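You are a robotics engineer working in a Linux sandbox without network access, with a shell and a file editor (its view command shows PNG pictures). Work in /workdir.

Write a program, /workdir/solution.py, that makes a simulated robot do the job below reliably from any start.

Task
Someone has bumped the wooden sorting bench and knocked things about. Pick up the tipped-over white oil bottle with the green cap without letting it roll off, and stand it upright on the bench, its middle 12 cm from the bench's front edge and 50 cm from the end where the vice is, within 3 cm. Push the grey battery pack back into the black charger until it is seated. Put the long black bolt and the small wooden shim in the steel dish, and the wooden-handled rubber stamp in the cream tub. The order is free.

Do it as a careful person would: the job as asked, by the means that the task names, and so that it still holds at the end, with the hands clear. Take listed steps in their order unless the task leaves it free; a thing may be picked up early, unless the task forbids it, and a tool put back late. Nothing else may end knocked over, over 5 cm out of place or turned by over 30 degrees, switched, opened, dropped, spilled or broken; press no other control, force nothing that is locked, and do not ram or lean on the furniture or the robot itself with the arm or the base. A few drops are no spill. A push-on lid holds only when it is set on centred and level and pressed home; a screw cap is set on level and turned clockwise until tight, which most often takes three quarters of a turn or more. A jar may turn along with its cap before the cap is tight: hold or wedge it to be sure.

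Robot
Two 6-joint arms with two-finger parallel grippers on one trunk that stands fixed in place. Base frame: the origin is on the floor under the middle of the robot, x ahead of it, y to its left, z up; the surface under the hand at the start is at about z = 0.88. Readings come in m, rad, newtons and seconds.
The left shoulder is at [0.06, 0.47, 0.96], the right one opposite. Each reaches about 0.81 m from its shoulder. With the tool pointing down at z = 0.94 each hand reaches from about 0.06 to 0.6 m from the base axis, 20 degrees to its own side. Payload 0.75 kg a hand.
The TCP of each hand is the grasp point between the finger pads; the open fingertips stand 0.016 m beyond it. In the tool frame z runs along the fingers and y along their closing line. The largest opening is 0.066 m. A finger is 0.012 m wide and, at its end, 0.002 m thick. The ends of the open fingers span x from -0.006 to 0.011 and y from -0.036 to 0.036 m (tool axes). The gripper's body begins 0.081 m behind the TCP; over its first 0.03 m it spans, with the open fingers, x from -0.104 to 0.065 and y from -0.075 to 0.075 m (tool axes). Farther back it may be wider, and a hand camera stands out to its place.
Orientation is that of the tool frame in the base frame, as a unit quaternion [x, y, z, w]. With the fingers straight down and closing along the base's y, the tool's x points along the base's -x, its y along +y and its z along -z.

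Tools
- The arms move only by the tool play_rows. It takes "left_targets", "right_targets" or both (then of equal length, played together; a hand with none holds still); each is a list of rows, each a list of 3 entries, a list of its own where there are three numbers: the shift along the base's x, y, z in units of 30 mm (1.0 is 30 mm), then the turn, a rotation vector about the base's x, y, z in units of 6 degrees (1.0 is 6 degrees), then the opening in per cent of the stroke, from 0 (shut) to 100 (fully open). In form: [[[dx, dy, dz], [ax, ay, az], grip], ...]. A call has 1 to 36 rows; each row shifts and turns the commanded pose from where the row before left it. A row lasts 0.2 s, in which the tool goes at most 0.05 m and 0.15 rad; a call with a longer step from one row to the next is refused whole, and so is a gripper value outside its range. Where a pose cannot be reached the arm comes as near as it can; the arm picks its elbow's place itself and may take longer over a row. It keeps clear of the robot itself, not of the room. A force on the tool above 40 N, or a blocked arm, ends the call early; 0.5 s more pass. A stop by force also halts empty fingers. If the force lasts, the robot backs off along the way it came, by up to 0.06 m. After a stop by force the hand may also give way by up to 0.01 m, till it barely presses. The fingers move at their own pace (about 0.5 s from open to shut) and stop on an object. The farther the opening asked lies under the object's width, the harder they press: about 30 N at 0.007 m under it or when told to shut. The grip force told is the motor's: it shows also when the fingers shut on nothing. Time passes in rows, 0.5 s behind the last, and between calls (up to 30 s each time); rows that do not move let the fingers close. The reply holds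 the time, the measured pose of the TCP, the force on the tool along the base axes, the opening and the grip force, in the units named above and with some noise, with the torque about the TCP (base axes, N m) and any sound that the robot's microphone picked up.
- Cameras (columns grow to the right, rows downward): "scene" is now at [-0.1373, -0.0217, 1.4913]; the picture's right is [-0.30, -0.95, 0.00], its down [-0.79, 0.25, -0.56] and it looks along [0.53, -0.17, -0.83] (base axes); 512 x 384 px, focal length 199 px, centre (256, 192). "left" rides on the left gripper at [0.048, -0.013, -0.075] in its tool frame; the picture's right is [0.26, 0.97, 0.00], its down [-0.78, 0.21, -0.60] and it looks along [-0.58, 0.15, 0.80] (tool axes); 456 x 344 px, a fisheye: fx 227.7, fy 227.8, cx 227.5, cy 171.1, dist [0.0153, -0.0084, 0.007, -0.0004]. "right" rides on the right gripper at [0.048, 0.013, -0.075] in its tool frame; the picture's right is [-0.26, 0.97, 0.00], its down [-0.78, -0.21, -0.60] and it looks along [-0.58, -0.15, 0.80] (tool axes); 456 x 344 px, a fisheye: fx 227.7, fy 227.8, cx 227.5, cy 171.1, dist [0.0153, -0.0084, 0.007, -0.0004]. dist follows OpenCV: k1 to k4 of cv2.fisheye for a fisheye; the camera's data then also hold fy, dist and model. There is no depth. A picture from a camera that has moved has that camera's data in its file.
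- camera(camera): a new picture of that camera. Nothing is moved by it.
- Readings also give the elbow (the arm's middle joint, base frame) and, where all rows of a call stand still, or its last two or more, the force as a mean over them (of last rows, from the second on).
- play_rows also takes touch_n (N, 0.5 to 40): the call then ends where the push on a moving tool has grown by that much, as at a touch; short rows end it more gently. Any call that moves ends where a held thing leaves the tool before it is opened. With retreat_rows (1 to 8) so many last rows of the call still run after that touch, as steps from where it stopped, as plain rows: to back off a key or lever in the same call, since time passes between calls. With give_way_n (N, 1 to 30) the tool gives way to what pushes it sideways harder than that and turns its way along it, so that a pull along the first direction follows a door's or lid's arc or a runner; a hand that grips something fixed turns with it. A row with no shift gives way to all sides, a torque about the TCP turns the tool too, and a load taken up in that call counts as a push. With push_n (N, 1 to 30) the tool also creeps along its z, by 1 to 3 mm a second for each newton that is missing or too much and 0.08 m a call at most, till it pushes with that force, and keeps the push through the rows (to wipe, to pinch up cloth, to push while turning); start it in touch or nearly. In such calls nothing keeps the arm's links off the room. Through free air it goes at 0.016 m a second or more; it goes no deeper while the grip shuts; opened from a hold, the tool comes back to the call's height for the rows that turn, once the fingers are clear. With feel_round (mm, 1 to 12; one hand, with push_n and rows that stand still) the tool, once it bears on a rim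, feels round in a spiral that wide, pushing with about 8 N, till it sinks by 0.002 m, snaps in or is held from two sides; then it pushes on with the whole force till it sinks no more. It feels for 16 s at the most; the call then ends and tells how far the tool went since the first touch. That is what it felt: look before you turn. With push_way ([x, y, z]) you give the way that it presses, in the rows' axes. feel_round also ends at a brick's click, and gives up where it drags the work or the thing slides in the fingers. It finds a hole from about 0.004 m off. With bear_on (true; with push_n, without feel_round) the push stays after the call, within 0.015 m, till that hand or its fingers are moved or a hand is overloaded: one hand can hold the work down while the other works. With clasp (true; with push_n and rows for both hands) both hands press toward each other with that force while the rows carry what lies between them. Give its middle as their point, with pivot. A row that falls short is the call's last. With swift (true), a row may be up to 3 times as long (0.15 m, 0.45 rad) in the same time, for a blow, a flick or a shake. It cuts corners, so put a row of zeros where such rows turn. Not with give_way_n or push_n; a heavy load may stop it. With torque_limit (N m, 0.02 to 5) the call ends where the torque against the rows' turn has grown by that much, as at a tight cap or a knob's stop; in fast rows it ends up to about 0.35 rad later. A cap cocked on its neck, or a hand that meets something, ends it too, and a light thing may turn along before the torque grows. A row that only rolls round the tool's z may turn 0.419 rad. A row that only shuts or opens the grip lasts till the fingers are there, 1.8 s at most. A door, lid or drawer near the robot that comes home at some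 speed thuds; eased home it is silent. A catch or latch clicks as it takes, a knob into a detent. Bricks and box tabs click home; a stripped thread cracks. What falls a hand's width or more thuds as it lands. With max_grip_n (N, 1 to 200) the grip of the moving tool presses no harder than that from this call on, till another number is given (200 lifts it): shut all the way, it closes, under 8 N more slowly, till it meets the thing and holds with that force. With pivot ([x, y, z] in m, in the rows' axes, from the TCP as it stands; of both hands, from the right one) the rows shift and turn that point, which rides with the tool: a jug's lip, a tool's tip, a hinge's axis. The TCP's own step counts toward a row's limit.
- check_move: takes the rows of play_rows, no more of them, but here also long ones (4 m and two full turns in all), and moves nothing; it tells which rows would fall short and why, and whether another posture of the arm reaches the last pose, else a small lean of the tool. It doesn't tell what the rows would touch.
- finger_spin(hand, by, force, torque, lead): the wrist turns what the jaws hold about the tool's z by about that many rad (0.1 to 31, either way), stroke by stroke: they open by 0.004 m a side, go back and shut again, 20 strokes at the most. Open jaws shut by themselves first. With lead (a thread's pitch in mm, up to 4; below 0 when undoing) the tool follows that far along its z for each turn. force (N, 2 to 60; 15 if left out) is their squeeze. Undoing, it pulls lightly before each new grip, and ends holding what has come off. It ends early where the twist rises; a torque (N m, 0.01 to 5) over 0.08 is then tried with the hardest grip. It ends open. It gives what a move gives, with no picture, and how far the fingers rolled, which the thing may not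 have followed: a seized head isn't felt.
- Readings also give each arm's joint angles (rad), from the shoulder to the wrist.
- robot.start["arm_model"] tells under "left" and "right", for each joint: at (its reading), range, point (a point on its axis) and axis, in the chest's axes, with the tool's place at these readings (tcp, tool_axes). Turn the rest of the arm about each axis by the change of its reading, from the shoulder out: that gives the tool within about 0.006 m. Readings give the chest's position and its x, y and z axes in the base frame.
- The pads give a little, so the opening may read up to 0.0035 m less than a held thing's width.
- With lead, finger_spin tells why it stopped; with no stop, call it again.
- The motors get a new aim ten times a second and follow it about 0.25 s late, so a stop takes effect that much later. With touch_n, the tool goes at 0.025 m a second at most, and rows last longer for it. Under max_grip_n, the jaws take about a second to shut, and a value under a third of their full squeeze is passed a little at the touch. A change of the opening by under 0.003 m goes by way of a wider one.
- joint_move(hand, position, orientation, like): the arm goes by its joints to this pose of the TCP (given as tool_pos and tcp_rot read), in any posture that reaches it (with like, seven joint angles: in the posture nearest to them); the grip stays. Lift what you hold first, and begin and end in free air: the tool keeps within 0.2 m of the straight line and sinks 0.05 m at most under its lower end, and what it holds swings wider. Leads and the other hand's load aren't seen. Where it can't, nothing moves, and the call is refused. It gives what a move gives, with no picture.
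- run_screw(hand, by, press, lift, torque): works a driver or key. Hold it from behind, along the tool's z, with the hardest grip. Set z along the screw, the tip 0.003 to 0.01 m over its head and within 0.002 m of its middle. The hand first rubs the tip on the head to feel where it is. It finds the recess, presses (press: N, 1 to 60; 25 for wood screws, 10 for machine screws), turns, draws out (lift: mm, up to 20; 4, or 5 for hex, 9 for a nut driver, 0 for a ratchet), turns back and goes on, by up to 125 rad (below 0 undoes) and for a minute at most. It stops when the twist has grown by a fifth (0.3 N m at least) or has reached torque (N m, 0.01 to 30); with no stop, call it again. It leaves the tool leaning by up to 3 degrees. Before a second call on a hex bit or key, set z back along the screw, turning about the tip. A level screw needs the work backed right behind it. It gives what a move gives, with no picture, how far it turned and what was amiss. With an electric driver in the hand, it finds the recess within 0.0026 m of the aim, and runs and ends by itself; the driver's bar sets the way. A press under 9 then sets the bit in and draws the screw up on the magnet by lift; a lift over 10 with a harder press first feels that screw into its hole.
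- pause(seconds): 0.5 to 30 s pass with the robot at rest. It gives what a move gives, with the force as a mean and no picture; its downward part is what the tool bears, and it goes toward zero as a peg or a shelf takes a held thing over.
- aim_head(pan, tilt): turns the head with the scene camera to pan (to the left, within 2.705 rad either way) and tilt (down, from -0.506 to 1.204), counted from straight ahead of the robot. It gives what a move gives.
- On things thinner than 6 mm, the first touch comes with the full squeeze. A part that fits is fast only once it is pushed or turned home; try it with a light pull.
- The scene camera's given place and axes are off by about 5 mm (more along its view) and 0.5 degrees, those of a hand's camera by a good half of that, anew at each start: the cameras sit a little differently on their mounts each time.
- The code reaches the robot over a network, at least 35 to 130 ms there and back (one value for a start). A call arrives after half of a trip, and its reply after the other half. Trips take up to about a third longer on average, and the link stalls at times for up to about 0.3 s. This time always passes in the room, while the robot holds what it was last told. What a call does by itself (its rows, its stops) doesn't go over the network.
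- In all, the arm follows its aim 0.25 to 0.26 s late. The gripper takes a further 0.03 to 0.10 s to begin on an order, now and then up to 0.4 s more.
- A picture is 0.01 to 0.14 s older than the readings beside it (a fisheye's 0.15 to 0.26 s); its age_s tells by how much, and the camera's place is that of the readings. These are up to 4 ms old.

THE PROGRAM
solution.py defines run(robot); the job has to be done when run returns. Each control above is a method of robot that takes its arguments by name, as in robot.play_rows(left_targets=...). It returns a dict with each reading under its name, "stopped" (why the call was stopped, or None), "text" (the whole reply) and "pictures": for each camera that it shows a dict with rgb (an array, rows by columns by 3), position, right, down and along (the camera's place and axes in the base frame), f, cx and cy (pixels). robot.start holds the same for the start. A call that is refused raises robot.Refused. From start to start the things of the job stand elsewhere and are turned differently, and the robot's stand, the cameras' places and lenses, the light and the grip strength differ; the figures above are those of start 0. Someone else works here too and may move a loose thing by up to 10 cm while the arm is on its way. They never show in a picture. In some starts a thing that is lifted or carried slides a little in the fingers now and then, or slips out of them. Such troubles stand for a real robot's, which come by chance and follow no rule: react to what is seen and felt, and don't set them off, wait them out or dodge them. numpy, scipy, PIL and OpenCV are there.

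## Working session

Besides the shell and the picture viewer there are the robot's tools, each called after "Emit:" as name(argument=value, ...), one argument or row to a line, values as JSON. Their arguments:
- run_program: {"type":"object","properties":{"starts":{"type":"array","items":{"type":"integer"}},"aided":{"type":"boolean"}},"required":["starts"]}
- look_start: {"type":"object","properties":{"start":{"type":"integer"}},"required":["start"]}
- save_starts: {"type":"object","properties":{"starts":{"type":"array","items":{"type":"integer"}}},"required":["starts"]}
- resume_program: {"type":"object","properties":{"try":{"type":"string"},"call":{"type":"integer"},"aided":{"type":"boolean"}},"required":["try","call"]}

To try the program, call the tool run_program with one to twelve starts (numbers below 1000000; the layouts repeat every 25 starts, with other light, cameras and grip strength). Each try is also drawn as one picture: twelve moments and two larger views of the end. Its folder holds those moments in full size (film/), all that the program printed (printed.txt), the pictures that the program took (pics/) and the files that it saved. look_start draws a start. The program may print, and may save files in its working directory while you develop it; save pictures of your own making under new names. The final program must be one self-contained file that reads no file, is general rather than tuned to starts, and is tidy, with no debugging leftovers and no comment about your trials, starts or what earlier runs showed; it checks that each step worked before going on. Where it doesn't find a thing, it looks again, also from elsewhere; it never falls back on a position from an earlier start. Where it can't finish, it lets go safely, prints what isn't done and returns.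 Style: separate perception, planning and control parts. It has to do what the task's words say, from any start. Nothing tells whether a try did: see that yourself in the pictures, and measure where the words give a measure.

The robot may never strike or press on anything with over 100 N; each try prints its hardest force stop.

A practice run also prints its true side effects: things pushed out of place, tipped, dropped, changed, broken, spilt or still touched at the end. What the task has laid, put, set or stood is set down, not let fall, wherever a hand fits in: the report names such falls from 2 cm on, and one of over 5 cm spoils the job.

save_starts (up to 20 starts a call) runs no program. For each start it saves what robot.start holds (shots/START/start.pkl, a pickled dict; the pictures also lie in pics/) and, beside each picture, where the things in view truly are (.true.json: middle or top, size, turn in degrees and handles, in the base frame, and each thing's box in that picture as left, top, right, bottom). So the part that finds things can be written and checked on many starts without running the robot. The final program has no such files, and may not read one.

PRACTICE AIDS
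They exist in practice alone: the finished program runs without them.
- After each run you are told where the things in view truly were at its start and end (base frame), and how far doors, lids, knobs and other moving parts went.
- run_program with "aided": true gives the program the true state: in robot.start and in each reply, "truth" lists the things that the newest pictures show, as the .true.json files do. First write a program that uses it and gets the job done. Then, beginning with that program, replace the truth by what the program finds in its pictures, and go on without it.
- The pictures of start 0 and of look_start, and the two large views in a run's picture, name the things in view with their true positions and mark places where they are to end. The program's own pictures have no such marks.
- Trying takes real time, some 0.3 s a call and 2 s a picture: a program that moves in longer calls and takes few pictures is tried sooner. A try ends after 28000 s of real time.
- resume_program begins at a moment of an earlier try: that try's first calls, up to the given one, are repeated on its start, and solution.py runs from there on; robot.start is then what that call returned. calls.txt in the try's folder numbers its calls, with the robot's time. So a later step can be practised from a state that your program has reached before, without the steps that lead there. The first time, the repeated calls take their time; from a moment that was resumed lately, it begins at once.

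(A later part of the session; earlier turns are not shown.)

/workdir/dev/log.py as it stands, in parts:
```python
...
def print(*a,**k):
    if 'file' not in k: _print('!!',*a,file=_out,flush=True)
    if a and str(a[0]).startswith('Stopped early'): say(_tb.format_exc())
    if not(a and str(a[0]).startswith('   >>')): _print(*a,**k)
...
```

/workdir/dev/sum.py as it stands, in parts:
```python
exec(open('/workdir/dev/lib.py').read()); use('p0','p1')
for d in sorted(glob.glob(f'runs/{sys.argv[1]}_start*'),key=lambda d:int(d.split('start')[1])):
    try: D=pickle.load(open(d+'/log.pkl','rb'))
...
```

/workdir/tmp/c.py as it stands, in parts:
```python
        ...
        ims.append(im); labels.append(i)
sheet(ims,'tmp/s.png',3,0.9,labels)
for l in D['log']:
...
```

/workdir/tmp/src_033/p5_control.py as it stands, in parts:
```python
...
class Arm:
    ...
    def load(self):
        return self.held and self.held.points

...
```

Emit:
run_program(
  starts=[4000,4001,4002,4003,4004,4005,4006,4007,4008,4009,4010,4011],
)

```text
start 4000: the program ran to its end; ended at 463 s after 203 calls; force stops 0; side effects: none; picture: runs/034_start4000/film.png
truly, at the start (base frame, m): battery charger middle [0.589, -0.253, 0.904], turned -64.0 degrees; roller bolt middle [0.382, -0.055, 0.884], turned -90.0 degrees; steel parts dish middle [0.605, -0.074, 0.901], turned 6.0 degrees; wooden shim middle [0.3, -0.17, 0.89], turned 29.0 degrees; silicone oil bottle middle [0.344, -0.437, 0.902], turned 2.0 degrees; side bench top top [0.538, -0.52, 0.88], turned -90.0 degrees; rubber stamp middle [0.35, -0.319, 0.919], turned -90.0 degrees; empty plastic tub middle [0.397, 0.108, 0.91], turned 145.0 degrees; spare battery pack middle [0.29, -0.07, 0.907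], turned -90.0 degrees; vice jaw middle [0.233, 0.22, 0.95], slid to -0.0 (shut 0.0, open 0.08); lid middle [0.344, -0.494, 0.902], turned 2.0 degrees; vice screw bar middle [0.158, 0.22, 0.926], turned to -0.0 degrees (shut 0.0, open 200.0); parts scale middle [0.55, -0.5, 0.889], turned -90.0 degrees
truly, at the end (base frame, m): battery charger middle [0.589, -0.253, 0.904], turned -64.0 degrees; roller bolt middle [0.593, -0.085, 0.899], turned -70.0 degrees; steel parts dish middle [0.606, -0.074, 0.901], turned 6.0 degrees; wooden shim middle [0.598, -0.071, 0.91], turned -121.0 degrees; silicone oil bottle middle [0.352, -0.152, 0.941], turned 164.0 degrees; side bench top top [0.538, -0.52, 0.88], turned -90.0 degrees; rubber stamp middle [0.397, 0.107, 0.923], turned -135.0 degrees; empty plastic tub middle [0.397, 0.108, 0.91], turned 145.0 degrees; ink pad middle [0.31, -0.68, 0.888], turned -90.0 degrees; motor test switch middle [0.43, -0.8, 0.951], turned to 0.0 degrees (shut 0.0, open 60.0); parts scale tare button middle [0.464, -0.555, 0.899], slid to -0.0 (shut 0.0, open 0.002)
truly, parts that move: vice jaw slides from 0 (shut) to 80 (open) mm: -0 at the start, -0 to -0 on the way, -0 at the end; vice screw bar turns from 0 (shut) to 200 (open) degrees: -0 at the start, -0 to -0 on the way, -0 at the end; motor test switch turns from 0 (shut) to 60 (open) degrees: 0 at the start, 0 to 0 on the way, 0 at the end; second left small parts cabinet drawer slides from 0 (shut) to 125 (open) mm: 0 at the start, 0 to 0 on the way, 0 at the end; second second small parts cabinet drawer slides from 0 (shut) to 125 (open) mm: 0 at the start, 0 to 0 on the way, 0 at the end; top left small parts cabinet drawer slides from 0 (shut) to 125 (open) mm: 0 at the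 start, 0 to 0 on the way, 0 at the end; top second small parts cabinet drawer slides from 0 (shut) to 125 (open) mm: 0 at the start, 0 to 0 on the way, 0 at the end; third left small parts cabinet drawer slides from 0 (shut) to 125 (open) mm: 0 at the start, 0 to 0 on the way, 0 at the end

start 4001: the program ran to its end; ended at 445 s after 201 calls; force stops 0; side effects: none; picture: runs/034_start4001/film.png
truly, at the start (base frame, m): battery charger middle [0.567, -0.262, 0.904], turned -72.0 degrees; roller bolt middle [0.432, -0.005, 0.884], turned -90.0 degrees; steel parts dish middle [0.63, -0.065, 0.901], turned -27.0 degrees; wooden shim middle [0.467, -0.12, 0.89], turned -49.0 degrees; silicone oil bottle middle [0.394, -0.387, 0.902], turned 2.0 degrees; side bench top top [0.588, -0.47, 0.88], turned -90.0 degrees; rubber stamp middle [0.4, -0.269, 0.919], turned -90.0 degrees; empty plastic tub middle [0.498, 0.122, 0.91], turned -116.0 degrees; vice jaw middle [0.283, 0.27, 0.95], slid to -0.0 (shut 0.0, open 0.08); vice screw bar middle [0.208, 0.27, 0.926], turned to -0.0 degrees (shut 0.0, open 200.0); spare battery pack middle [0.34, -0.02, 0.907], turned -90.0 degrees; lid middle [0.394, -0.444, 0.902], turned 2.0 degrees
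truly, at the end (base frame, m): battery charger middle [0.567, -0.262, 0.904], turned -72.0 degrees; roller bolt middle [0.621, -0.075, 0.898], turned 110.0 degrees; steel parts dish middle [0.63, -0.065, 0.901], turned -27.0 degrees; wooden shim middle [0.622, -0.06, 0.908], turned 45.0 degrees; silicone oil bottle middle [0.4, -0.104, 0.941], turned 0.0 degrees; side bench top top [0.588, -0.47, 0.88], turned -90.0 degrees; rubber stamp middle [0.5, 0.118, 0.923], turned -29.0 degrees; empty plastic tub middle [0.498, 0.122, 0.91], turned -116.0 degrees; ink pad middle [0.36, -0.63, 0.888], turned -90.0 degrees; motor test switch middle [0.48, -0.75, 0.951], turned to 0.0 degrees (shut 0.0, open 60.0); parts scale tare button middle [0.514, -0.505, 0.899], slid to -0.0 (shut 0.0, open 0.002); vice jaw middle [0.283, 0.27, 0.95], slid to -0.0 (shut 0.0, open 0.08)
truly, parts that move: vice jaw slides from 0 (shut) to 80 (open) mm: -0 at the start, -0 to -0 on the way, -0 at the end; vice screw bar turns from 0 (shut) to 200 (open) degrees: -0 at the start, -0 to -0 on the way, -0 at the end; motor test switch turns from 0 (shut) to 60 (open) degrees: 0 at the start, 0 to 0 on the way, 0 at the end; second left small parts cabinet drawer slides from 0 (shut) to 125 (open) mm: 0 at the start, 0 to 0 on the way, 0 at the end; top left small parts cabinet drawer slides from 0 (shut) to 125 (open) mm: 0 at the start, 0 to 0 on the way, 0 at the end; second second small parts cabinet drawer slides from 0 (shut) to 125 (open) mm: 0 at the start, 0 to 0 on the way, 0 at the end; top second small parts cabinet drawer slides from 0 (shut) to 125 (open) mm: 0 at the start, 0 to 0 on the way, 0 at the end; top right small parts cabinet drawer slides from 0 (shut) to 125 (open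) mm: 0 at the start, 0 to 0 on the way, 0 at the end

start 4002: the program ran to its end; ended at 475 s after 210 calls; force stops 0; side effects: none; picture: runs/034_start4002/film.png
truly, at the start (base frame, m): battery charger middle [0.53, -0.196, 0.904], turned -69.0 degrees; roller bolt middle [0.432, -0.005, 0.884], turned -90.0 degrees; steel parts dish middle [0.579, -0.03, 0.901], turned -93.0 degrees; wooden shim middle [0.295, -0.232, 0.89], turned 89.0 degrees; silicone oil bottle middle [0.394, -0.387, 0.902], turned 2.0 degrees; side bench top top [0.588, -0.47, 0.88], turned -90.0 degrees; rubber stamp middle [0.4, -0.27, 0.919], turned -90.0 degrees; empty plastic tub middle [0.489, 0.131, 0.91], turned 144.0 degrees; vice jaw middle [0.283, 0.27, 0.95], slid to -0.0 (shut 0.0, open 0.08); spare battery pack middle [0.34, -0.02, 0.907], turned -90.0 degrees; vice screw bar middle [0.208, 0.27, 0.926], turned to -0.0 degrees (shut 0.0, open 200.0); lid middle [0.394, -0.444, 0.902], turned 2.0 degrees
truly, at the end (base frame, m): battery charger middle [0.532, -0.195, 0.904], turned -69.0 degrees; roller bolt middle [0.576, -0.074, 0.899], turned -82.0 degrees; steel parts dish middle [0.579, -0.03, 0.901], turned -93.0 degrees; wooden shim middle [0.578, -0.029, 0.9], turned -149.0 degrees; silicone oil bottle middle [0.402, -0.102, 0.941], turned -15.0 degrees; side bench top top [0.588, -0.47, 0.88], turned -90.0 degrees; rubber stamp middle [0.488, 0.129, 0.923], turned -178.0 degrees; empty plastic tub middle [0.489, 0.131, 0.91], turned 144.0 degrees; ink pad middle [0.36, -0.63, 0.888], turned -90.0 degrees; motor test switch middle [0.48, -0.75, 0.951], turned to 0.0 degrees (shut 0.0, open 60.0); parts scale tare button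 middle [0.514, -0.505, 0.899], slid to -0.0 (shut 0.0, open 0.002); vice jaw middle [0.283, 0.27, 0.95], slid to -0.0 (shut 0.0, open 0.08)
truly, parts that move: vice jaw slides from 0 (shut) to 80 (open) mm: -0 at the start, -0 to -0 on the way, -0 at the end; vice screw bar turns from 0 (shut) to 200 (open) degrees: -0 at the start, -0 to -0 on the way, -0 at the end; motor test switch turns from 0 (shut) to 60 (open) degrees: 0 at the start, 0 to 0 on the way, 0 at the end; second left small parts cabinet drawer slides from 0 (shut) to 125 (open) mm: 0 at the start, 0 to 0 on the way, 0 at the end; top left small parts cabinet drawer slides from 0 (shut) to 125 (open) mm: 0 at the start, 0 to 0 on the way, 0 at the end; second second small parts cabinet drawer slides from 0 (shut) to 125 (open) mm: 0 at the start, 0 to 0 on the way, 0 at the end; second third small parts cabinet drawer slides from 0 (shut) to 125 (open) mm: 0 at the start, 0 to 0 on the way, 0 at the end; top third small parts cabinet drawer slides from 0 (shut) to 125 (open) mm: 0 at the start, 0 to 0 on the way, 0 at the end

start 4003: the program ran to its end; ended at 521 s after 234 calls; force stops 0; side effects: none; picture: runs/034_start4003/film.png
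truly, at the start (base frame, m): battery charger middle [0.657, -0.108, 0.904], turned -50.0 degrees; roller bolt middle [0.482, 0.145, 0.884], turned -90.0 degrees; steel parts dish middle [0.705, 0.159, 0.901], turned -60.0 degrees; wooden shim middle [0.48, -0.02, 0.89], turned 173.0 degrees; silicone oil bottle middle [0.444, -0.237, 0.902], turned 2.0 degrees; side bench top top [0.638, -0.32, 0.88], turned -90.0 degrees; rubber stamp middle [0.45, -0.119, 0.919], turned -90.0 degrees; empty plastic tub middle [0.479, 0.268, 0.91], turned -177.0 degrees; spare battery pack middle [0.39, 0.13, 0.907], turned -90.0 degrees; vice jaw middle [0.333, 0.42, 0.95], slid to -0.0 (shut 0.0, open 0.08); motor test switch middle [0.53, -0.6, 0.951], turned to 0.0 degrees (shut 0.0, open 60.0); ink pad middle [0.41, -0.48, 0.888], turned -90.0 degrees; vice screw bar middle [0.258, 0.42, 0.926], turned to -0.0 degrees (shut 0.0, open 200.0); yellow flywheel guard middle [0.621, -0.816, 0.97], turned to -0.0 degrees (shut 0.0, open 100.0); motor flywheel middle [0.645, -0.775, 0.95], turned to 0.0 degrees (shut 0.0, open 360.0)
truly, at the end (base frame, m): battery charger middle [0.655, -0.109, 0.904], turned -51.0 degrees; steel parts dish middle [0.705, 0.159, 0.901], turned -60.0 degrees; wooden shim middle [0.707, 0.163, 0.9], turned 151.0 degrees; silicone oil bottle middle [0.449, 0.046, 0.941], turned 30.0 degrees; side bench top top [0.638, -0.32, 0.88], turned -90.0 degrees; rubber stamp middle [0.483, 0.265, 0.923], turned -14.0 degrees; empty plastic tub middle [0.479, 0.268, 0.91], turned -177.0 degrees; vice screw bar middle [0.258, 0.42, 0.926], turned to -0.0 degrees (shut 0.0, open 200.0); vice jaw middle [0.333, 0.42, 0.95], slid to -0.0 (shut 0.0, open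 0.08); ink pad middle [0.41, -0.48, 0.888], turned -90.0 degrees; motor test switch middle [0.53, -0.6, 0.951], turned to 0.0 degrees (shut 0.0, open 60.0)
truly, parts that move: vice jaw slides from 0 (shut) to 80 (open) mm: -0 at the start, -0 to -0 on the way, -0 at the end; motor test switch turns from 0 (shut) to 60 (open) degrees: 0 at the start, 0 to 0 on the way, 0 at the end; vice screw bar turns from 0 (shut) to 200 (open) degrees: -0 at the start, -0 to -0 on the way, -0 at the end; yellow flywheel guard turns from 0 (shut) to 100 (open) degrees: -0 at the start, -0 to -0 on the way, -0 at the end; motor flywheel turns from 0 (shut) to 360 (open) degrees: 0 at the start, 0 to 0 on the way, 0 at the end; second left small parts cabinet drawer slides from 0 (shut) to 125 (open) mm: 0 at the start, 0 to 0 on the way, 0 at the end; second second small parts cabinet drawer slides from 0 (shut) to 125 (open) mm: 0 at the start, 0 to 0 on the way, 0 at the end; top left small parts cabinet drawer slides from 0 (shut) to 125 (open) mm: 0 at the start, 0 to 0 on the way, 0 at the end

start 4004: the program ran to its end; ended at 736 s after 321 calls; force stops 0; side effects: none; picture: runs/034_start4004/film.png
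truly, at the start (base frame, m): battery charger middle [0.67, -0.393, 0.92], turned 67.0 degrees; roller bolt middle [0.382, -0.055, 0.884], turned -90.0 degrees; steel parts dish middle [0.535, -0.092, 0.901], turned -20.0 degrees; wooden shim middle [0.316, -0.174, 0.89], turned -115.0 degrees; silicone oil bottle middle [0.344, -0.437, 0.902], turned 2.0 degrees; side bench top top [0.538, -0.52, 0.88], turned -90.0 degrees; rubber stamp middle [0.35, -0.319, 0.919], turned -90.0 degrees; empty plastic tub middle [0.321, 0.048, 0.91], turned 152.0 degrees; lid middle [0.344, -0.494, 0.902], turned 2.0 degrees; vice jaw middle [0.233, 0.22, 0.95], slid to -0.0 (shut 0.0, open 0.08); spare battery pack middle [0.29, -0.07, 0.907], turned -90.0 degrees; vice screw bar middle [0.158, 0.22, 0.926], turned to -0.0 degrees (shut 0.0, open 200.0); parts scale middle [0.549, -0.502, 0.889], turned -91.0 degrees
truly, at the end (base frame, m): battery charger middle [0.671, -0.371, 0.92], turned 83.0 degrees; roller bolt middle [0.522, -0.104, 0.898], turned 146.0 degrees; steel parts dish middle [0.535, -0.092, 0.901], turned -20.0 degrees; wooden shim middle [0.532, -0.09, 0.91], turned 71.0 degrees; silicone oil bottle middle [0.349, -0.152, 0.941], turned 149.0 degrees; side bench top top [0.538, -0.52, 0.88], turned -90.0 degrees; rubber stamp middle [0.32, 0.047, 0.923], turned -46.0 degrees; empty plastic tub middle [0.321, 0.048, 0.91], turned 152.0 degrees; ink pad middle [0.31, -0.68, 0.888], turned -90.0 degrees; motor test switch middle [0.43, -0.8, 0.951], turned to 0.0 degrees (shut 0.0, open 60.0); parts scale tare button middle [0.462, -0.555, 0.899], slid to -0.0 (shut 0.0, open 0.002)
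truly, parts that move: vice jaw slides from 0 (shut) to 80 (open) mm: -0 at the start, -0 to -0 on the way, -0 at the end; vice screw bar turns from 0 (shut) to 200 (open) degrees: -0 at the start, -0 to -0 on the way, -0 at the end; motor test switch turns from 0 (shut) to 60 (open) degrees: 0 at the start, 0 to 0 on the way, 0 at the end; second second small parts cabinet drawer slides from 0 (shut) to 125 (open) mm: 0 at the start, 0 to 0 on the way, 0 at the end; second left small parts cabinet drawer slides from 0 (shut) to 125 (open) mm: 0 at the start, 0 to 0 on the way, 0 at the end; top second small parts cabinet drawer slides from 0 (shut) to 125 (open) mm: 0 at the start, 0 to 0 on the way, 0 at the end; top left small parts cabinet drawer slides from 0 (shut) to 125 (open) mm: 0 at the start, 0 to 0 on the way, 0 at the end; third second small parts cabinet drawer slides from 0 (shut) to 125 (open) mm: 0 at the start, 0 to 0 on the way, 0 at the end

start 4005: the program ran to its end; ended at 605 s after 248 calls; force stops 0; side effects: none; picture: runs/034_start4005/film.png
truly, at the start (base frame, m): battery charger middle [0.63, -0.225, 0.904], turned 6.0 degrees; roller bolt middle [0.482, 0.045, 0.884], turned -90.0 degrees; steel parts dish middle [0.638, -0.006, 0.901], turned -122.0 degrees; wooden shim middle [0.37, -0.179, 0.89], turned -65.0 degrees; silicone oil bottle middle [0.444, -0.337, 0.902], turned 2.0 degrees; side bench top top [0.638, -0.42, 0.88], turned -90.0 degrees; rubber stamp middle [0.45, -0.22, 0.919], turned -90.0 degrees; empty plastic tub middle [0.478, 0.171, 0.91], turned -64.0 degrees; spare battery pack middle [0.39, 0.03, 0.907], turned -90.0 degrees; vice jaw middle [0.333, 0.32, 0.95], slid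 to -0.0 (shut 0.0, open 0.08); vice screw bar middle [0.258, 0.32, 0.926], turned to -0.0 degrees (shut 0.0, open 200.0); ink pad middle [0.41, -0.58, 0.888], turned -90.0 degrees; motor test switch middle [0.53, -0.7, 0.951], turned to 0.0 degrees (shut 0.0, open 60.0); lid middle [0.444, -0.394, 0.902], turned 2.0 degrees
truly, at the end (base frame, m): battery charger middle [0.629, -0.225, 0.904], turned 6.0 degrees; roller bolt middle [0.645, 0.068, 0.898], turned -142.0 degrees; steel parts dish middle [0.646, 0.077, 0.901], turned -123.0 degrees; wooden shim middle [0.646, 0.082, 0.909], turned -32.0 degrees; silicone oil bottle middle [0.451, -0.054, 0.941], turned 15.0 degrees; side bench top top [0.638, -0.42, 0.88], turned -90.0 degrees; rubber stamp middle [0.478, 0.172, 0.923], turned -105.0 degrees; empty plastic tub middle [0.478, 0.171, 0.91], turned -64.0 degrees; ink pad middle [0.41, -0.58, 0.888], turned -90.0 degrees; motor test switch middle [0.53, -0.7, 0.951], turned to 0.0 degrees (shut 0.0, open 60.0); vice screw bar middle [0.258, 0.32, 0.926], turned to -0.0 degrees (shut 0.0, open 200.0); vice jaw middle [0.333, 0.32, 0.95], slid to -0.0 (shut 0.0, open 0.08)
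truly, parts that move: vice jaw slides from 0 (shut) to 80 (open) mm: -0 at the start, -0 to -0 on the way, -0 at the end; vice screw bar turns from 0 (shut) to 200 (open) degrees: -0 at the start, -0 to -0 on the way, -0 at the end; motor test switch turns from 0 (shut) to 60 (open) degrees: 0 at the start, 0 to 0 on the way, 0 at the end; top left small parts cabinet drawer slides from 0 (shut) to 125 (open) mm: 0 at the start, 0 to 0 on the way, 0 at the end; second left small parts cabinet drawer slides from 0 (shut) to 125 (open) mm: 0 at the start, 0 to 0 on the way, 0 at the end; top second small parts cabinet drawer slides from 0 (shut) to 125 (open) mm: 0 at the start, 0 to 0 on the way, 0 at the end; second second small parts cabinet drawer slides from 0 (shut) to 125 (open) mm: 0 at the start, 0 to 0 on the way, 0 at the end; third left small parts cabinet drawer slides from 0 (shut) to 125 (open) mm: 0 at the start, 0 to 0 on the way, 0 at the end
Starting the step afresh: the dish is not where it was.

start 4006: the program ran to its end; ended at 667 s after 297 calls; force stops 2, the hardest at 40 N; side effects: none; picture: runs/034_start4006/film.png
truly, at the start (base frame, m): battery charger middle [0.694, -0.198, 0.904], turned -166.0 degrees; roller bolt middle [0.482, 0.045, 0.884], turned -90.0 degrees; steel parts dish middle [0.645, -0.015, 0.901], turned -159.0 degrees; wooden shim middle [0.448, -0.115, 0.89], turned 12.0 degrees; silicone oil bottle middle [0.444, -0.337, 0.902], turned 2.0 degrees; side bench top top [0.638, -0.42, 0.88], turned -90.0 degrees; rubber stamp middle [0.45, -0.22, 0.919], turned -90.0 degrees; empty plastic tub middle [0.47, 0.179, 0.91], turned 122.0 degrees; spare battery pack middle [0.39,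 0.03, 0.907], turned -90.0 degrees; vice jaw middle [0.333, 0.32, 0.95], slid to -0.0 (shut 0.0, open 0.08); vice screw bar middle [0.258, 0.32, 0.926], turned to -0.0 degrees (shut 0.0, open 200.0); lid middle [0.444, -0.394, 0.902], turned 2.0 degrees
truly, at the end (base frame, m): battery charger middle [0.697, -0.2, 0.904], turned -164.0 degrees; steel parts dish middle [0.645, -0.015, 0.901], turned -159.0 degrees; wooden shim middle [0.638, -0.013, 0.905], turned 49.0 degrees; silicone oil bottle middle [0.449, -0.055, 0.941], turned 135.0 degrees; side bench top top [0.638, -0.42, 0.88], turned -90.0 degrees; rubber stamp middle [0.469, 0.178, 0.923], turned -75.0 degrees; empty plastic tub middle [0.47, 0.179, 0.91], turned 122.0 degrees; ink pad middle [0.41, -0.58, 0.888], turned -90.0 degrees; motor test switch middle [0.53, -0.7, 0.951], turned to 0.0 degrees (shut 0.0, open 60.0); vice screw bar middle [0.258, 0.32, 0.926], turned to -0.0 degrees (shut 0.0, open 200.0); vice jaw middle [0.333, 0.32, 0.95], slid to -0.0 (shut 0.0, open 0.08)
truly, parts that move: vice jaw slides from 0 (shut) to 80 (open) mm: -0 at the start, -0 to -0 on the way, -0 at the end; vice screw bar turns from 0 (shut) to 200 (open) degrees: -0 at the start, -0 to -0 on the way, -0 at the end; motor test switch turns from 0 (shut) to 60 (open) degrees: 0 at the start, 0 to 0 on the way, 0 at the end; second left small parts cabinet drawer slides from 0 (shut) to 125 (open) mm: 0 at the start, 0 to 0 on the way, 0 at the end; second second small parts cabinet drawer slides from 0 (shut) to 125 (open) mm: 0 at the start, 0 to 0 on the way, 0 at the end; third left small parts cabinet drawer slides from 0 (shut) to 125 (open) mm: 0 at the start, 0 to 0 on the way, 0 at the end;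 top left small parts cabinet drawer slides from 0 (shut) to 125 (open) mm: 0 at the start, 0 to 0 on the way, 0 at the end; top second small parts cabinet drawer slides from 0 (shut) to 125 (open) mm: 0 at the start, 0 to 0 on the way, 0 at the end

start 4007: the program ran to its end; ended at 511 s after 215 calls; force stops 0; side effects: none; picture: runs/034_start4007/film.png
truly, at the start (base frame, m): battery charger middle [0.578, -0.254, 0.904], turned -171.0 degrees; roller bolt middle [0.382, -0.055, 0.884], turned -90.0 degrees; steel parts dish middle [0.514, -0.08, 0.901], turned 92.0 degrees; wooden shim middle [0.276, -0.156, 0.89], turned -33.0 degrees; silicone oil bottle middle [0.344, -0.437, 0.902], turned 2.0 degrees; side bench top top [0.538, -0.52, 0.88], turned -90.0 degrees; rubber stamp middle [0.35, -0.319, 0.919], turned -90.0 degrees; empty plastic tub middle [0.423, 0.103, 0.91], turned 36.0 degrees; spare battery pack middle [0.29, -0.07, 0.907], turned -90.0 degrees; vice jaw middle [0.233, 0.22, 0.95], slid to -0.0 (shut 0.0, open 0.08); lid middle [0.344, -0.494, 0.902], turned 2.0 degrees; vice screw bar middle [0.158, 0.22, 0.926], turned to -0.0 degrees (shut 0.0, open 200.0); parts scale middle [0.55, -0.5, 0.889], turned -90.0 degrees; battery charger cord middle [0.65, -0.288, 0.889]
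truly, at the end (base frame, m): battery charger middle [0.578, -0.254, 0.904], turned -171.0 degrees; roller bolt middle [0.5, -0.089, 0.898], turned -42.0 degrees; steel parts dish middle [0.514, -0.08, 0.901], turned 92.0 degrees; wooden shim middle [0.517, -0.079, 0.908], turned 91.0 degrees; silicone oil bottle middle [0.349, -0.153, 0.941], turned 179.0 degrees; side bench top top [0.538, -0.52, 0.88], turned -90.0 degrees; rubber stamp middle [0.423, 0.105, 0.923], turned -135.0 degrees; empty plastic tub middle [0.423, 0.103, 0.91], turned 36.0 degrees; ink pad middle [0.31, -0.68, 0.888], turned -90.0 degrees; motor test switch middle [0.43, -0.8, 0.951], turned to 0.0 degrees (shut 0.0, open 60.0); parts scale tare button middle [0.464, -0.555, 0.899], slid to -0.0 (shut 0.0, open 0.002)
truly, parts that move: vice jaw slides from 0 (shut) to 80 (open) mm: -0 at the start, -0 to -0 on the way, -0 at the end; vice screw bar turns from 0 (shut) to 200 (open) degrees: -0 at the start, -0 to -0 on the way, -0 at the end; motor test switch turns from 0 (shut) to 60 (open) degrees: 0 at the start, 0 to 0 on the way, 0 at the end; second second small parts cabinet drawer slides from 0 (shut) to 125 (open) mm: 0 at the start, 0 to 0 on the way, 0 at the end; second left small parts cabinet drawer slides from 0 (shut) to 125 (open) mm: 0 at the start, 0 to 0 on the way, 0 at the end; top second small parts cabinet drawer slides from 0 (shut) to 125 (open) mm: 0 at the start, 0 to 0 on the way, 0 at the end; top left small parts cabinet drawer slides from 0 (shut) to 125 (open) mm: 0 at the start, 0 to 0 on the way, 0 at the end; third second small parts cabinet drawer slides from 0 (shut) to 125 (open) mm: 0 at the start, 0 to 0 on the way, 0 at the end

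start 4008: the program ran to its end; ended at 481 s after 201 calls; force stops 0; side effects: none; picture: runs/034_start4008/film.png
truly, at the start (base frame, m): battery charger middle [0.681, -0.219, 0.904], turned 180.0 degrees; roller bolt middle [0.432, -0.005, 0.884], turned -90.0 degrees; steel parts dish middle [0.54, -0.03, 0.901], turned -90.0 degrees; wooden shim middle [0.35, -0.183, 0.89], turned -169.0 degrees; silicone oil bottle middle [0.394, -0.387, 0.902], turned 2.0 degrees; side bench top top [0.588, -0.47, 0.88], turned -90.0 degrees; rubber stamp middle [0.4, -0.27, 0.919], turned -90.0 degrees; empty plastic tub middle [0.386, 0.097, 0.91], turned 14.0 degrees; vice jaw middle [0.283, 0.27, 0.95], slid to -0.0 (shut 0.0, open 0.08); spare battery pack middle [0.34, -0.02, 0.907], turned -90.0 degrees; vice screw bar middle [0.208, 0.27, 0.926], turned to -0.0 degrees (shut 0.0, open 200.0); lid middle [0.394, -0.444, 0.902], turned 2.0 degrees
truly, at the end (base frame, m): battery charger middle [0.682, -0.219, 0.904], turned -180.0 degrees; roller bolt middle [0.528, -0.042, 0.898], turned -19.0 degrees; steel parts dish middle [0.54, -0.03, 0.901], turned -90.0 degrees; wooden shim middle [0.544, -0.038, 0.91], turned 16.0 degrees; silicone oil bottle middle [0.4, -0.101, 0.941], turned 0.0 degrees; side bench top top [0.588, -0.47, 0.88], turned -90.0 degrees; rubber stamp middle [0.388, 0.099, 0.923], turned 136.0 degrees; empty plastic tub middle [0.386, 0.097, 0.91], turned 14.0 degrees; ink pad middle [0.36, -0.63, 0.888], turned -90.0 degrees; motor test switch middle [0.48, -0.75, 0.951], turned to 0.0 degrees (shut 0.0, open 60.0); parts scale tare button middle [0.514, -0.505, 0.899], slid to -0.0 (shut 0.0, open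 0.002)
truly, parts that move: vice jaw slides from 0 (shut) to 80 (open) mm: -0 at the start, -0 to -0 on the way, -0 at the end; vice screw bar turns from 0 (shut) to 200 (open) degrees: -0 at the start, -0 to -0 on the way, -0 at the end; motor test switch turns from 0 (shut) to 60 (open) degrees: 0 at the start, 0 to 0 on the way, 0 at the end; second left small parts cabinet drawer slides from 0 (shut) to 125 (open) mm: 0 at the start, 0 to 0 on the way, 0 at the end; top left small parts cabinet drawer slides from 0 (shut) to 125 (open) mm: 0 at the start, 0 to 0 on the way, 0 at the end; second second small parts cabinet drawer slides from 0 (shut) to 125 (open) mm: 0 at the start, 0 to 0 on the way, 0 at the end; top second small parts cabinet drawer slides from 0 (shut) to 125 (open) mm: 0 at the start, 0 to 0 on the way, 0 at the end; top right small parts cabinet drawer slides from 0 (shut) to 125 (open) mm: 0 at the start, 0 to 0 on the way, 0 at the end

start 4009: the program ran to its end; ended at 545 s after 236 calls; force stops 0; side effects: none; picture: runs/034_start4009/film.png
truly, at the start (base frame, m): battery charger middle [0.617, -0.087, 0.904], turned -87.0 degrees; roller bolt middle [0.482, 0.145, 0.884], turned -90.0 degrees; steel parts dish middle [0.681, 0.095, 0.901], turned -130.0 degrees; wooden shim middle [0.386, -0.038, 0.89], turned 166.0 degrees; silicone oil bottle middle [0.444, -0.237, 0.902], turned 2.0 degrees; side bench top top [0.638, -0.32, 0.88], turned -90.0 degrees; rubber stamp middle [0.45, -0.119, 0.919], turned -90.0 degrees; empty plastic tub middle [0.51, 0.274, 0.91], turned -155.0 degrees; spare battery pack middle [0.39, 0.13, 0.907], turned -90.0 degrees; motor test switch middle [0.53, -0.6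, 0.951], turned to 0.0 degrees (shut 0.0, open 60.0); ink pad middle [0.41, -0.48, 0.888], turned -90.0 degrees; vice jaw middle [0.333, 0.42, 0.95], slid to -0.0 (shut 0.0, open 0.08); vice screw bar middle [0.258, 0.42, 0.926], turned to -0.0 degrees (shut 0.0, open 200.0); yellow flywheel guard middle [0.621, -0.816, 0.97], turned to -0.0 degrees (shut 0.0, open 100.0); motor flywheel middle [0.645, -0.775, 0.95], turned to 0.0 degrees (shut 0.0, open 360.0)
truly, at the end (base frame, m): battery charger middle [0.615, -0.088, 0.904], turned -86.0 degrees; roller bolt middle [0.678, 0.139, 0.899], turned -93.0 degrees; steel parts dish middle [0.681, 0.095, 0.901], turned -130.0 degrees; wooden shim middle [0.681, 0.094, 0.9], turned 154.0 degrees; silicone oil bottle middle [0.448, 0.047, 0.941], turned 29.0 degrees; side bench top top [0.638, -0.32, 0.88], turned -90.0 degrees; rubber stamp middle [0.513, 0.273, 0.923], turned -17.0 degrees; empty plastic tub middle [0.51, 0.274, 0.91], turned -155.0 degrees; vice screw bar middle [0.258, 0.42, 0.926], turned to -0.0 degrees (shut 0.0, open 200.0); vice jaw middle [0.333, 0.42, 0.95], slid to -0.0 (shut 0.0, open 0.08); ink pad middle [0.41, -0.48, 0.888], turned -90.0 degrees; motor test switch middle [0.53, -0.6, 0.951], turned to 0.0 degrees (shut 0.0, open 60.0)
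truly, parts that move: motor test switch turns from 0 (shut) to 60 (open) degrees: 0 at the start, 0 to 0 on the way, 0 at the end; vice jaw slides from 0 (shut) to 80 (open) mm: -0 at the start, -0 to -0 on the way, -0 at the end; vice screw bar turns from 0 (shut) to 200 (open) degrees: -0 at the start, -0 to -0 on the way, -0 at the end; yellow flywheel guard turns from 0 (shut) to 100 (open) degrees: -0 at the start, -0 to -0 on the way, -0 at the end; motor flywheel turns from 0 (shut) to 360 (open) degrees: 0 at the start, 0 to 0 on the way, 0 at the end; second left small parts cabinet drawer slides from 0 (shut) to 125 (open) mm: 0 at the start, 0 to 0 on the way, 0 at the end; second second small parts cabinet drawer slides from 0 (shut) to 125 (open) mm: 0 at the start, 0 to 0 on the way, 0 at the end; top left small parts cabinet drawer slides from 0 (shut) to 125 (open) mm: 0 at the start, 0 to 0 on the way, 0 at the end
Starting the step afresh: the shim is not where it was.

start 4010: the program ran to its end; ended at 791 s after 323 calls; force stops 0; side effects: none; picture: runs/034_start4010/film.png
truly, at the start (base frame, m): battery charger middle [0.688, -0.333, 0.92], turned 63.0 degrees; roller bolt middle [0.432, -0.005, 0.884], turned -90.0 degrees; steel parts dish middle [0.655, -0.061, 0.901], turned -48.0 degrees; wooden shim middle [0.352, -0.108, 0.89], turned -28.0 degrees; silicone oil bottle middle [0.394, -0.387, 0.902], turned 2.0 degrees; side bench top top [0.588, -0.47, 0.88], turned -90.0 degrees; rubber stamp middle [0.4, -0.27, 0.919], turned -90.0 degrees; empty plastic tub middle [0.501, 0.111, 0.91], turned 87.0 degrees; vice jaw middle [0.283, 0.27, 0.95], slid to -0.0 (shut 0.0, open 0.08); ink pad middle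 [0.36, -0.63, 0.888], turned -90.0 degrees; vice screw bar middle [0.208, 0.27, 0.926], turned to -0.0 degrees (shut 0.0, open 200.0); motor test switch middle [0.48, -0.75, 0.951], turned to 0.0 degrees (shut 0.0, open 60.0)
truly, at the end (base frame, m): battery charger middle [0.692, -0.316, 0.92], turned 178.0 degrees; roller bolt middle [0.642, -0.074, 0.898], turned -35.0 degrees; steel parts dish middle [0.655, -0.061, 0.901], turned -48.0 degrees; wooden shim middle [0.652, -0.063, 0.914], turned -155.0 degrees; silicone oil bottle middle [0.4, -0.102, 0.941], turned 104.0 degrees; side bench top top [0.588, -0.47, 0.88], turned -90.0 degrees; rubber stamp middle [0.502, 0.114, 0.923], turned -178.0 degrees; empty plastic tub middle [0.501, 0.111, 0.91], turned 87.0 degrees; ink pad middle [0.36, -0.63, 0.888], turned -90.0 degrees; motor test switch middle [0.48, -0.75, 0.951], turned to 0.0 degrees (shut 0.0, open 60.0); parts scale tare button middle [0.513, -0.505, 0.899], slid to -0.0 (shut 0.0, open 0.002); vice jaw middle [0.283, 0.27, 0.95], slid to -0.0 (shut 0.0, open 0.08)
truly, parts that move: vice jaw slides from 0 (shut) to 80 (open) mm: -0 at the start, -0 to -0 on the way, -0 at the end; vice screw bar turns from 0 (shut) to 200 (open) degrees: -0 at the start, -0 to -0 on the way, -0 at the end; motor test switch turns from 0 (shut) to 60 (open) degrees: 0 at the start, 0 to 0 on the way, 0 at the end; second left small parts cabinet drawer slides from 0 (shut) to 125 (open) mm: 0 at the start, 0 to 0 on the way, 0 at the end; top left small parts cabinet drawer slides from 0 (shut) to 125 (open) mm: 0 at the start, 0 to 0 on the way, 0 at the end; second second small parts cabinet drawer slides from 0 (shut) to 125 (open) mm: 0 at the start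, 0 to 0 on the way, 0 at the end; top second small parts cabinet drawer slides from 0 (shut) to 125 (open) mm: 0 at the start, 0 to 0 on the way, 0 at the end; top right small parts cabinet drawer slides from 0 (shut) to 125 (open) mm: 0 at the start, 0 to 0 on the way, 0 at the end
Starting the step afresh: the loaded charger has moved.
Starting the step afresh: the loaded charger has moved.

start 4011: the program ran to its end; ended at 469 s after 198 calls; force stops 0; side effects: none; picture: runs/034_start4011/film.png
truly, at the start (base frame, m): battery charger middle [0.628, -0.218, 0.911], turned 138.0 degrees; roller bolt middle [0.382, -0.055, 0.884], turned -90.0 degrees; steel parts dish middle [0.601, -0.044, 0.901], turned 175.0 degrees; wooden shim middle [0.323, -0.242, 0.89], turned -8.0 degrees; silicone oil bottle middle [0.344, -0.437, 0.902], turned 2.0 degrees; side bench top top [0.538, -0.52, 0.88], turned -90.0 degrees; rubber stamp middle [0.35, -0.32, 0.919], turned -90.0 degrees; empty plastic tub middle [0.401, 0.064, 0.91], turned -78.0 degrees; lid middle [0.344, -0.494, 0.902], turned 2.0 degrees; vice jaw middle [0.233, 0.22, 0.95], slid to -0.0 (shut 0.0, open 0.08); vice screw bar middle [0.158, 0.22, 0.926], turned to -0.0 degrees (shut 0.0, open 200.0); parts scale middle [0.55, -0.5, 0.889], turned -90.0 degrees; spare battery pack middle [0.29, -0.07, 0.907], turned -90.0 degrees; ink pad middle [0.31, -0.68, 0.888], turned -90.0 degrees; battery charger cord middle [0.644, -0.243, 0.888]
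truly, at the end (base frame, m): battery charger middle [0.628, -0.217, 0.911], turned 138.0 degrees; roller bolt middle [0.599, -0.046, 0.898], turned -54.0 degrees; steel parts dish middle [0.601, -0.044, 0.901], turned 175.0 degrees; wooden shim middle [0.588, -0.039, 0.909], turned -121.0 degrees; silicone oil bottle middle [0.349, -0.152, 0.941], turned 165.0 degrees; side bench top top [0.538, -0.52, 0.88], turned -90.0 degrees; rubber stamp middle [0.403, 0.064, 0.923], turned 167.0 degrees; empty plastic tub middle [0.401, 0.064, 0.91], turned -78.0 degrees; ink pad middle [0.31, -0.68, 0.888], turned -90.0 degrees; motor test switch middle [0.43, -0.8, 0.951], turned to 0.0 degrees (shut 0.0, open 60.0); parts scale tare button middle [0.464, -0.555, 0.899], slid to -0.0 (shut 0.0, open 0.002)
truly, parts that move: vice jaw slides from 0 (shut) to 80 (open) mm: -0 at the start, -0 to -0 on the way, -0 at the end; vice screw bar turns from 0 (shut) to 200 (open) degrees: -0 at the start, -0 to -0 on the way, -0 at the end; motor test switch turns from 0 (shut) to 60 (open) degrees: 0 at the start, 0 to 0 on the way, 0 at the end; second left small parts cabinet drawer slides from 0 (shut) to 125 (open) mm: 0 at the start, 0 to 0 on the way, 0 at the end; top left small parts cabinet drawer slides from 0 (shut) to 125 (open) mm: 0 at the start, 0 to 0 on the way, 0 at the end; second second small parts cabinet drawer slides from 0 (shut) to 125 (open) mm: 0 at the start, 0 to 0 on the way, 0 at the end; top second small parts cabinet drawer slides from 0 (shut) to 125 (open) mm: 0 at the start, 0 to 0 on the way, 0 at the end; third left small parts cabinet drawer slides from 0 (shut) to 125 (open) mm: 0 at the start, 0 to 0 on the way, 0 at the end
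```

```bash
cd /workdir; ls runs/034_start4006 runs/034_start4006/film; ls runs/034_start4006/pics | tail -3; python3 -c "
import cv2,glob
for f in sorted(glob.glob('runs/034_start4006/film/*.png'))[-4:]+['runs/034_start4006/film.png']: print(f,cv2.imread(f).shape)"; grep -n -i "stop\|force" runs/034_start4006/calls.txt | head; head -5 runs/034_start4006/calls.txt; cat runs/034_start4006/printed.txt
```

```text
runs/034_start4006:
calls.txt
film
film.png
pics
printed.txt
solution.py

runs/034_start4006/film:
00_0s.png
01_17s.png
02_42s.png
03_70s.png
04_96s.png
05_165s.png
06_229s.png
07_284s.png
08_353s.png
09_442s.png
10_547s.png
11_667s.png
337_right.png
339_right.json
339_right.png
runs/034_start4006/film/08_353s.png (400, 640, 3)
runs/034_start4006/film/09_442s.png (400, 640, 3)
runs/034_start4006/film/10_547s.png (400, 640, 3)
runs/034_start4006/film/11_667s.png (400, 640, 3)
runs/034_start4006/film.png (1000, 1280, 3)
1 5.2 s play_rows
2 9.8 s play_rows
3 10.9 s aim_head
4 11.0 s camera
5 16.9 s play_rows
```

View /workdir/runs/034_start4006/film.png

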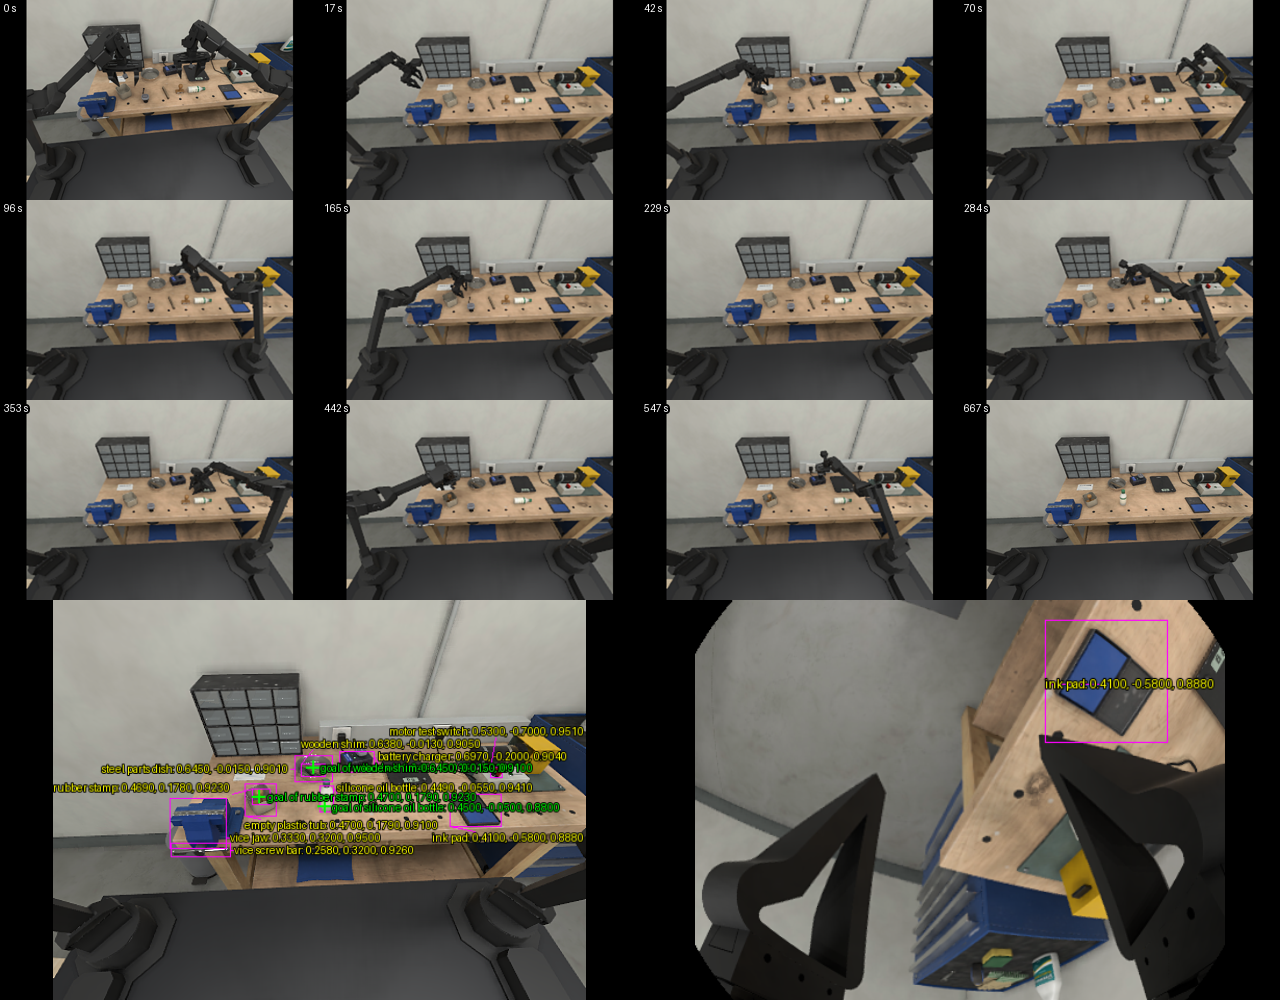

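```bash
cd /workdir; cat runs/034_start4006/pics/339_right.json; echo; ls shots/6; python3 -c "
import json,glob
f=sorted(glob.glob('shots/6/**/*.true.json',recursive=True)); print(f); print(str(json.load(open(f[-1])))[:600])"
```

```text
{"position": [0.3248, -0.0588, 1.0635], "right": [-0.0536, 0.9985, -0.0105], "down": [0.3326, 0.0277, 0.9427], "along": [0.9416, 0.047, -0.3335], "f": 227.7, "cx": 227.5, "cy": 171.1, "fy": 227.8, "dist": [0.0153, -0.0084, 0.007, -0.0004], "model": "fisheye", "age_s": 0.224}
pics
start.pkl
['shots/6/pics/000_left.true.json', 'shots/6/pics/000_right.true.json', 'shots/6/pics/000_scene.true.json']
{'time_s': 0.0, 'things': [{'name': 'battery charger', 'centre': [0.694, -0.198, 0.904], 'size': [0.08, 0.125, 0.048], 'yaw': -166.0, 'tilt': 0, 'foot_top_z': [0.88, 0.928], 'box': [291, 178, 324, 200]}, {'name': 'roller bolt', 'centre': [0.482, 0.045, 0.884], 'size': [0.013, 0.013, 0.06], 'yaw': -90.0, 'tilt': 86, 'foot_top_z': [0.874, 0.895]}, {'name': 'steel parts dish', 'centre': [0.645, -0.015, 0.901], 'size': [0.15, 0.146, 0.042], 'yaw': -159.0, 'tilt': 0, 'foot_top_z': [0.88, 0.922], 'box': [254, 182, 283, 208]}, {'name': 'wooden shim', 'centre': [0.448, -0.115, 0.89], 'size': [0.118, 0
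```

```bash
cd /workdir; cat > dev/endcheck.py <<'E'
# python3 dev/endcheck.py 034 [start:dish_x,dish_y ...] -> tmp/s.png: last close looks at charger and dish of each run
import sys,glob,json,cv2,numpy as np
over={int(a.split(':')[0]):(a.split(':')[1],[float(x) for x in a.split(':')[2].split(',')]) for a in sys.argv[2:]}
def proj(c,p):
    d=np.array(p)-c['position']; l=np.array([d@c['right'],d@c['down'],d@c['along']]); r=np.hypot(*l[:2]); th=np.arctan2(r,l[2])
    return np.array([c['cx'],c['cy']])+c['f']*th*l[:2]/r,np.linalg.norm(d),d[2]/np.linalg.norm(d)
rows=[]
for d in sorted(glob.glob(f'runs/{sys.argv[1]}_start*'),key=lambda d:int(d.split('start')[1])):
    s=int(d.split('start')[1]); T={t['name']:t['centre'] for t in json.load(open(f'shots/{s%25}/pics/000_scene.true.json'))['things']}
    P={'charger':np.array(T['battery charger'])+[0,0,0.01],'dish':np.array(T['steel parts dish'])}
    if s in over: P[over[s][0]][:2]=over[s][1]
    F=[f for f in sorted(glob.glob(d+'/pics/*.json')) if 'scene' not in f and 'true' not in f][::-1]; ims=[]
    for n,k in (('charger',2),('dish',1)):
        got=[]
        for f in F:
            c=json.load(open(f)); u,dist,dz=proj(c,P[n])
            if dist<0.3 and 25<u[1]<135 and 70<u[0]<390 and (n=='charger' or dz<-0.7):
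                z=105/(0.09/dist*c['f']); M=np.array([[z,0,105-z*u[0]],[0,z,105-z*u[1]]])
                im=cv2.warpAffine(cv2.imread(f[:-5]+'.png'),M,(210,210),flags=cv2.INTER_CUBIC); im=(255*(im/255.)**0.65).astype(np.uint8)
                cv2.putText(im,'%d %s/%s'%(s,f.split('/')[-1][:3],F[0].split('/')[-1][:3]),(3,12),0,0.42,(0,0,255),1); got.append(im)
                if len(got)==k: break
        ims+=got+[np.zeros((210,210,3),np.uint8)]*(k-len(got))
    rows.append(np.hstack(ims))
while len(rows)%2: rows.append(rows[0]*0)
cv2.imwrite('tmp/s.png',np.vstack([np.hstack(rows[i:i+2]) for i in range(0,len(rows),2)]))
E
python3 dev/endcheck.py 034 4005:dish:0.646,0.077
```

```text
Traceback (most recent call last):
  File "/workdir/dev/endcheck.py", line 9, in <module>
    s=int(d.split('start')[1]); T={t['name']:t['centre'] for t in json.load(open(f'shots/{s%25}/pics/000_scene.true.json'))['things']}
                                             ~^^^^^^^^^^
KeyError: 'centre'
```

```bash
cd /workdir; sed -i "s/t\['name'\]:t\['centre'\] for/t['name']:t.get('centre') for/" dev/endcheck.py; python3 dev/endcheck.py 034 4005:dish:0.646,0.077
```

```text
(no output)
```

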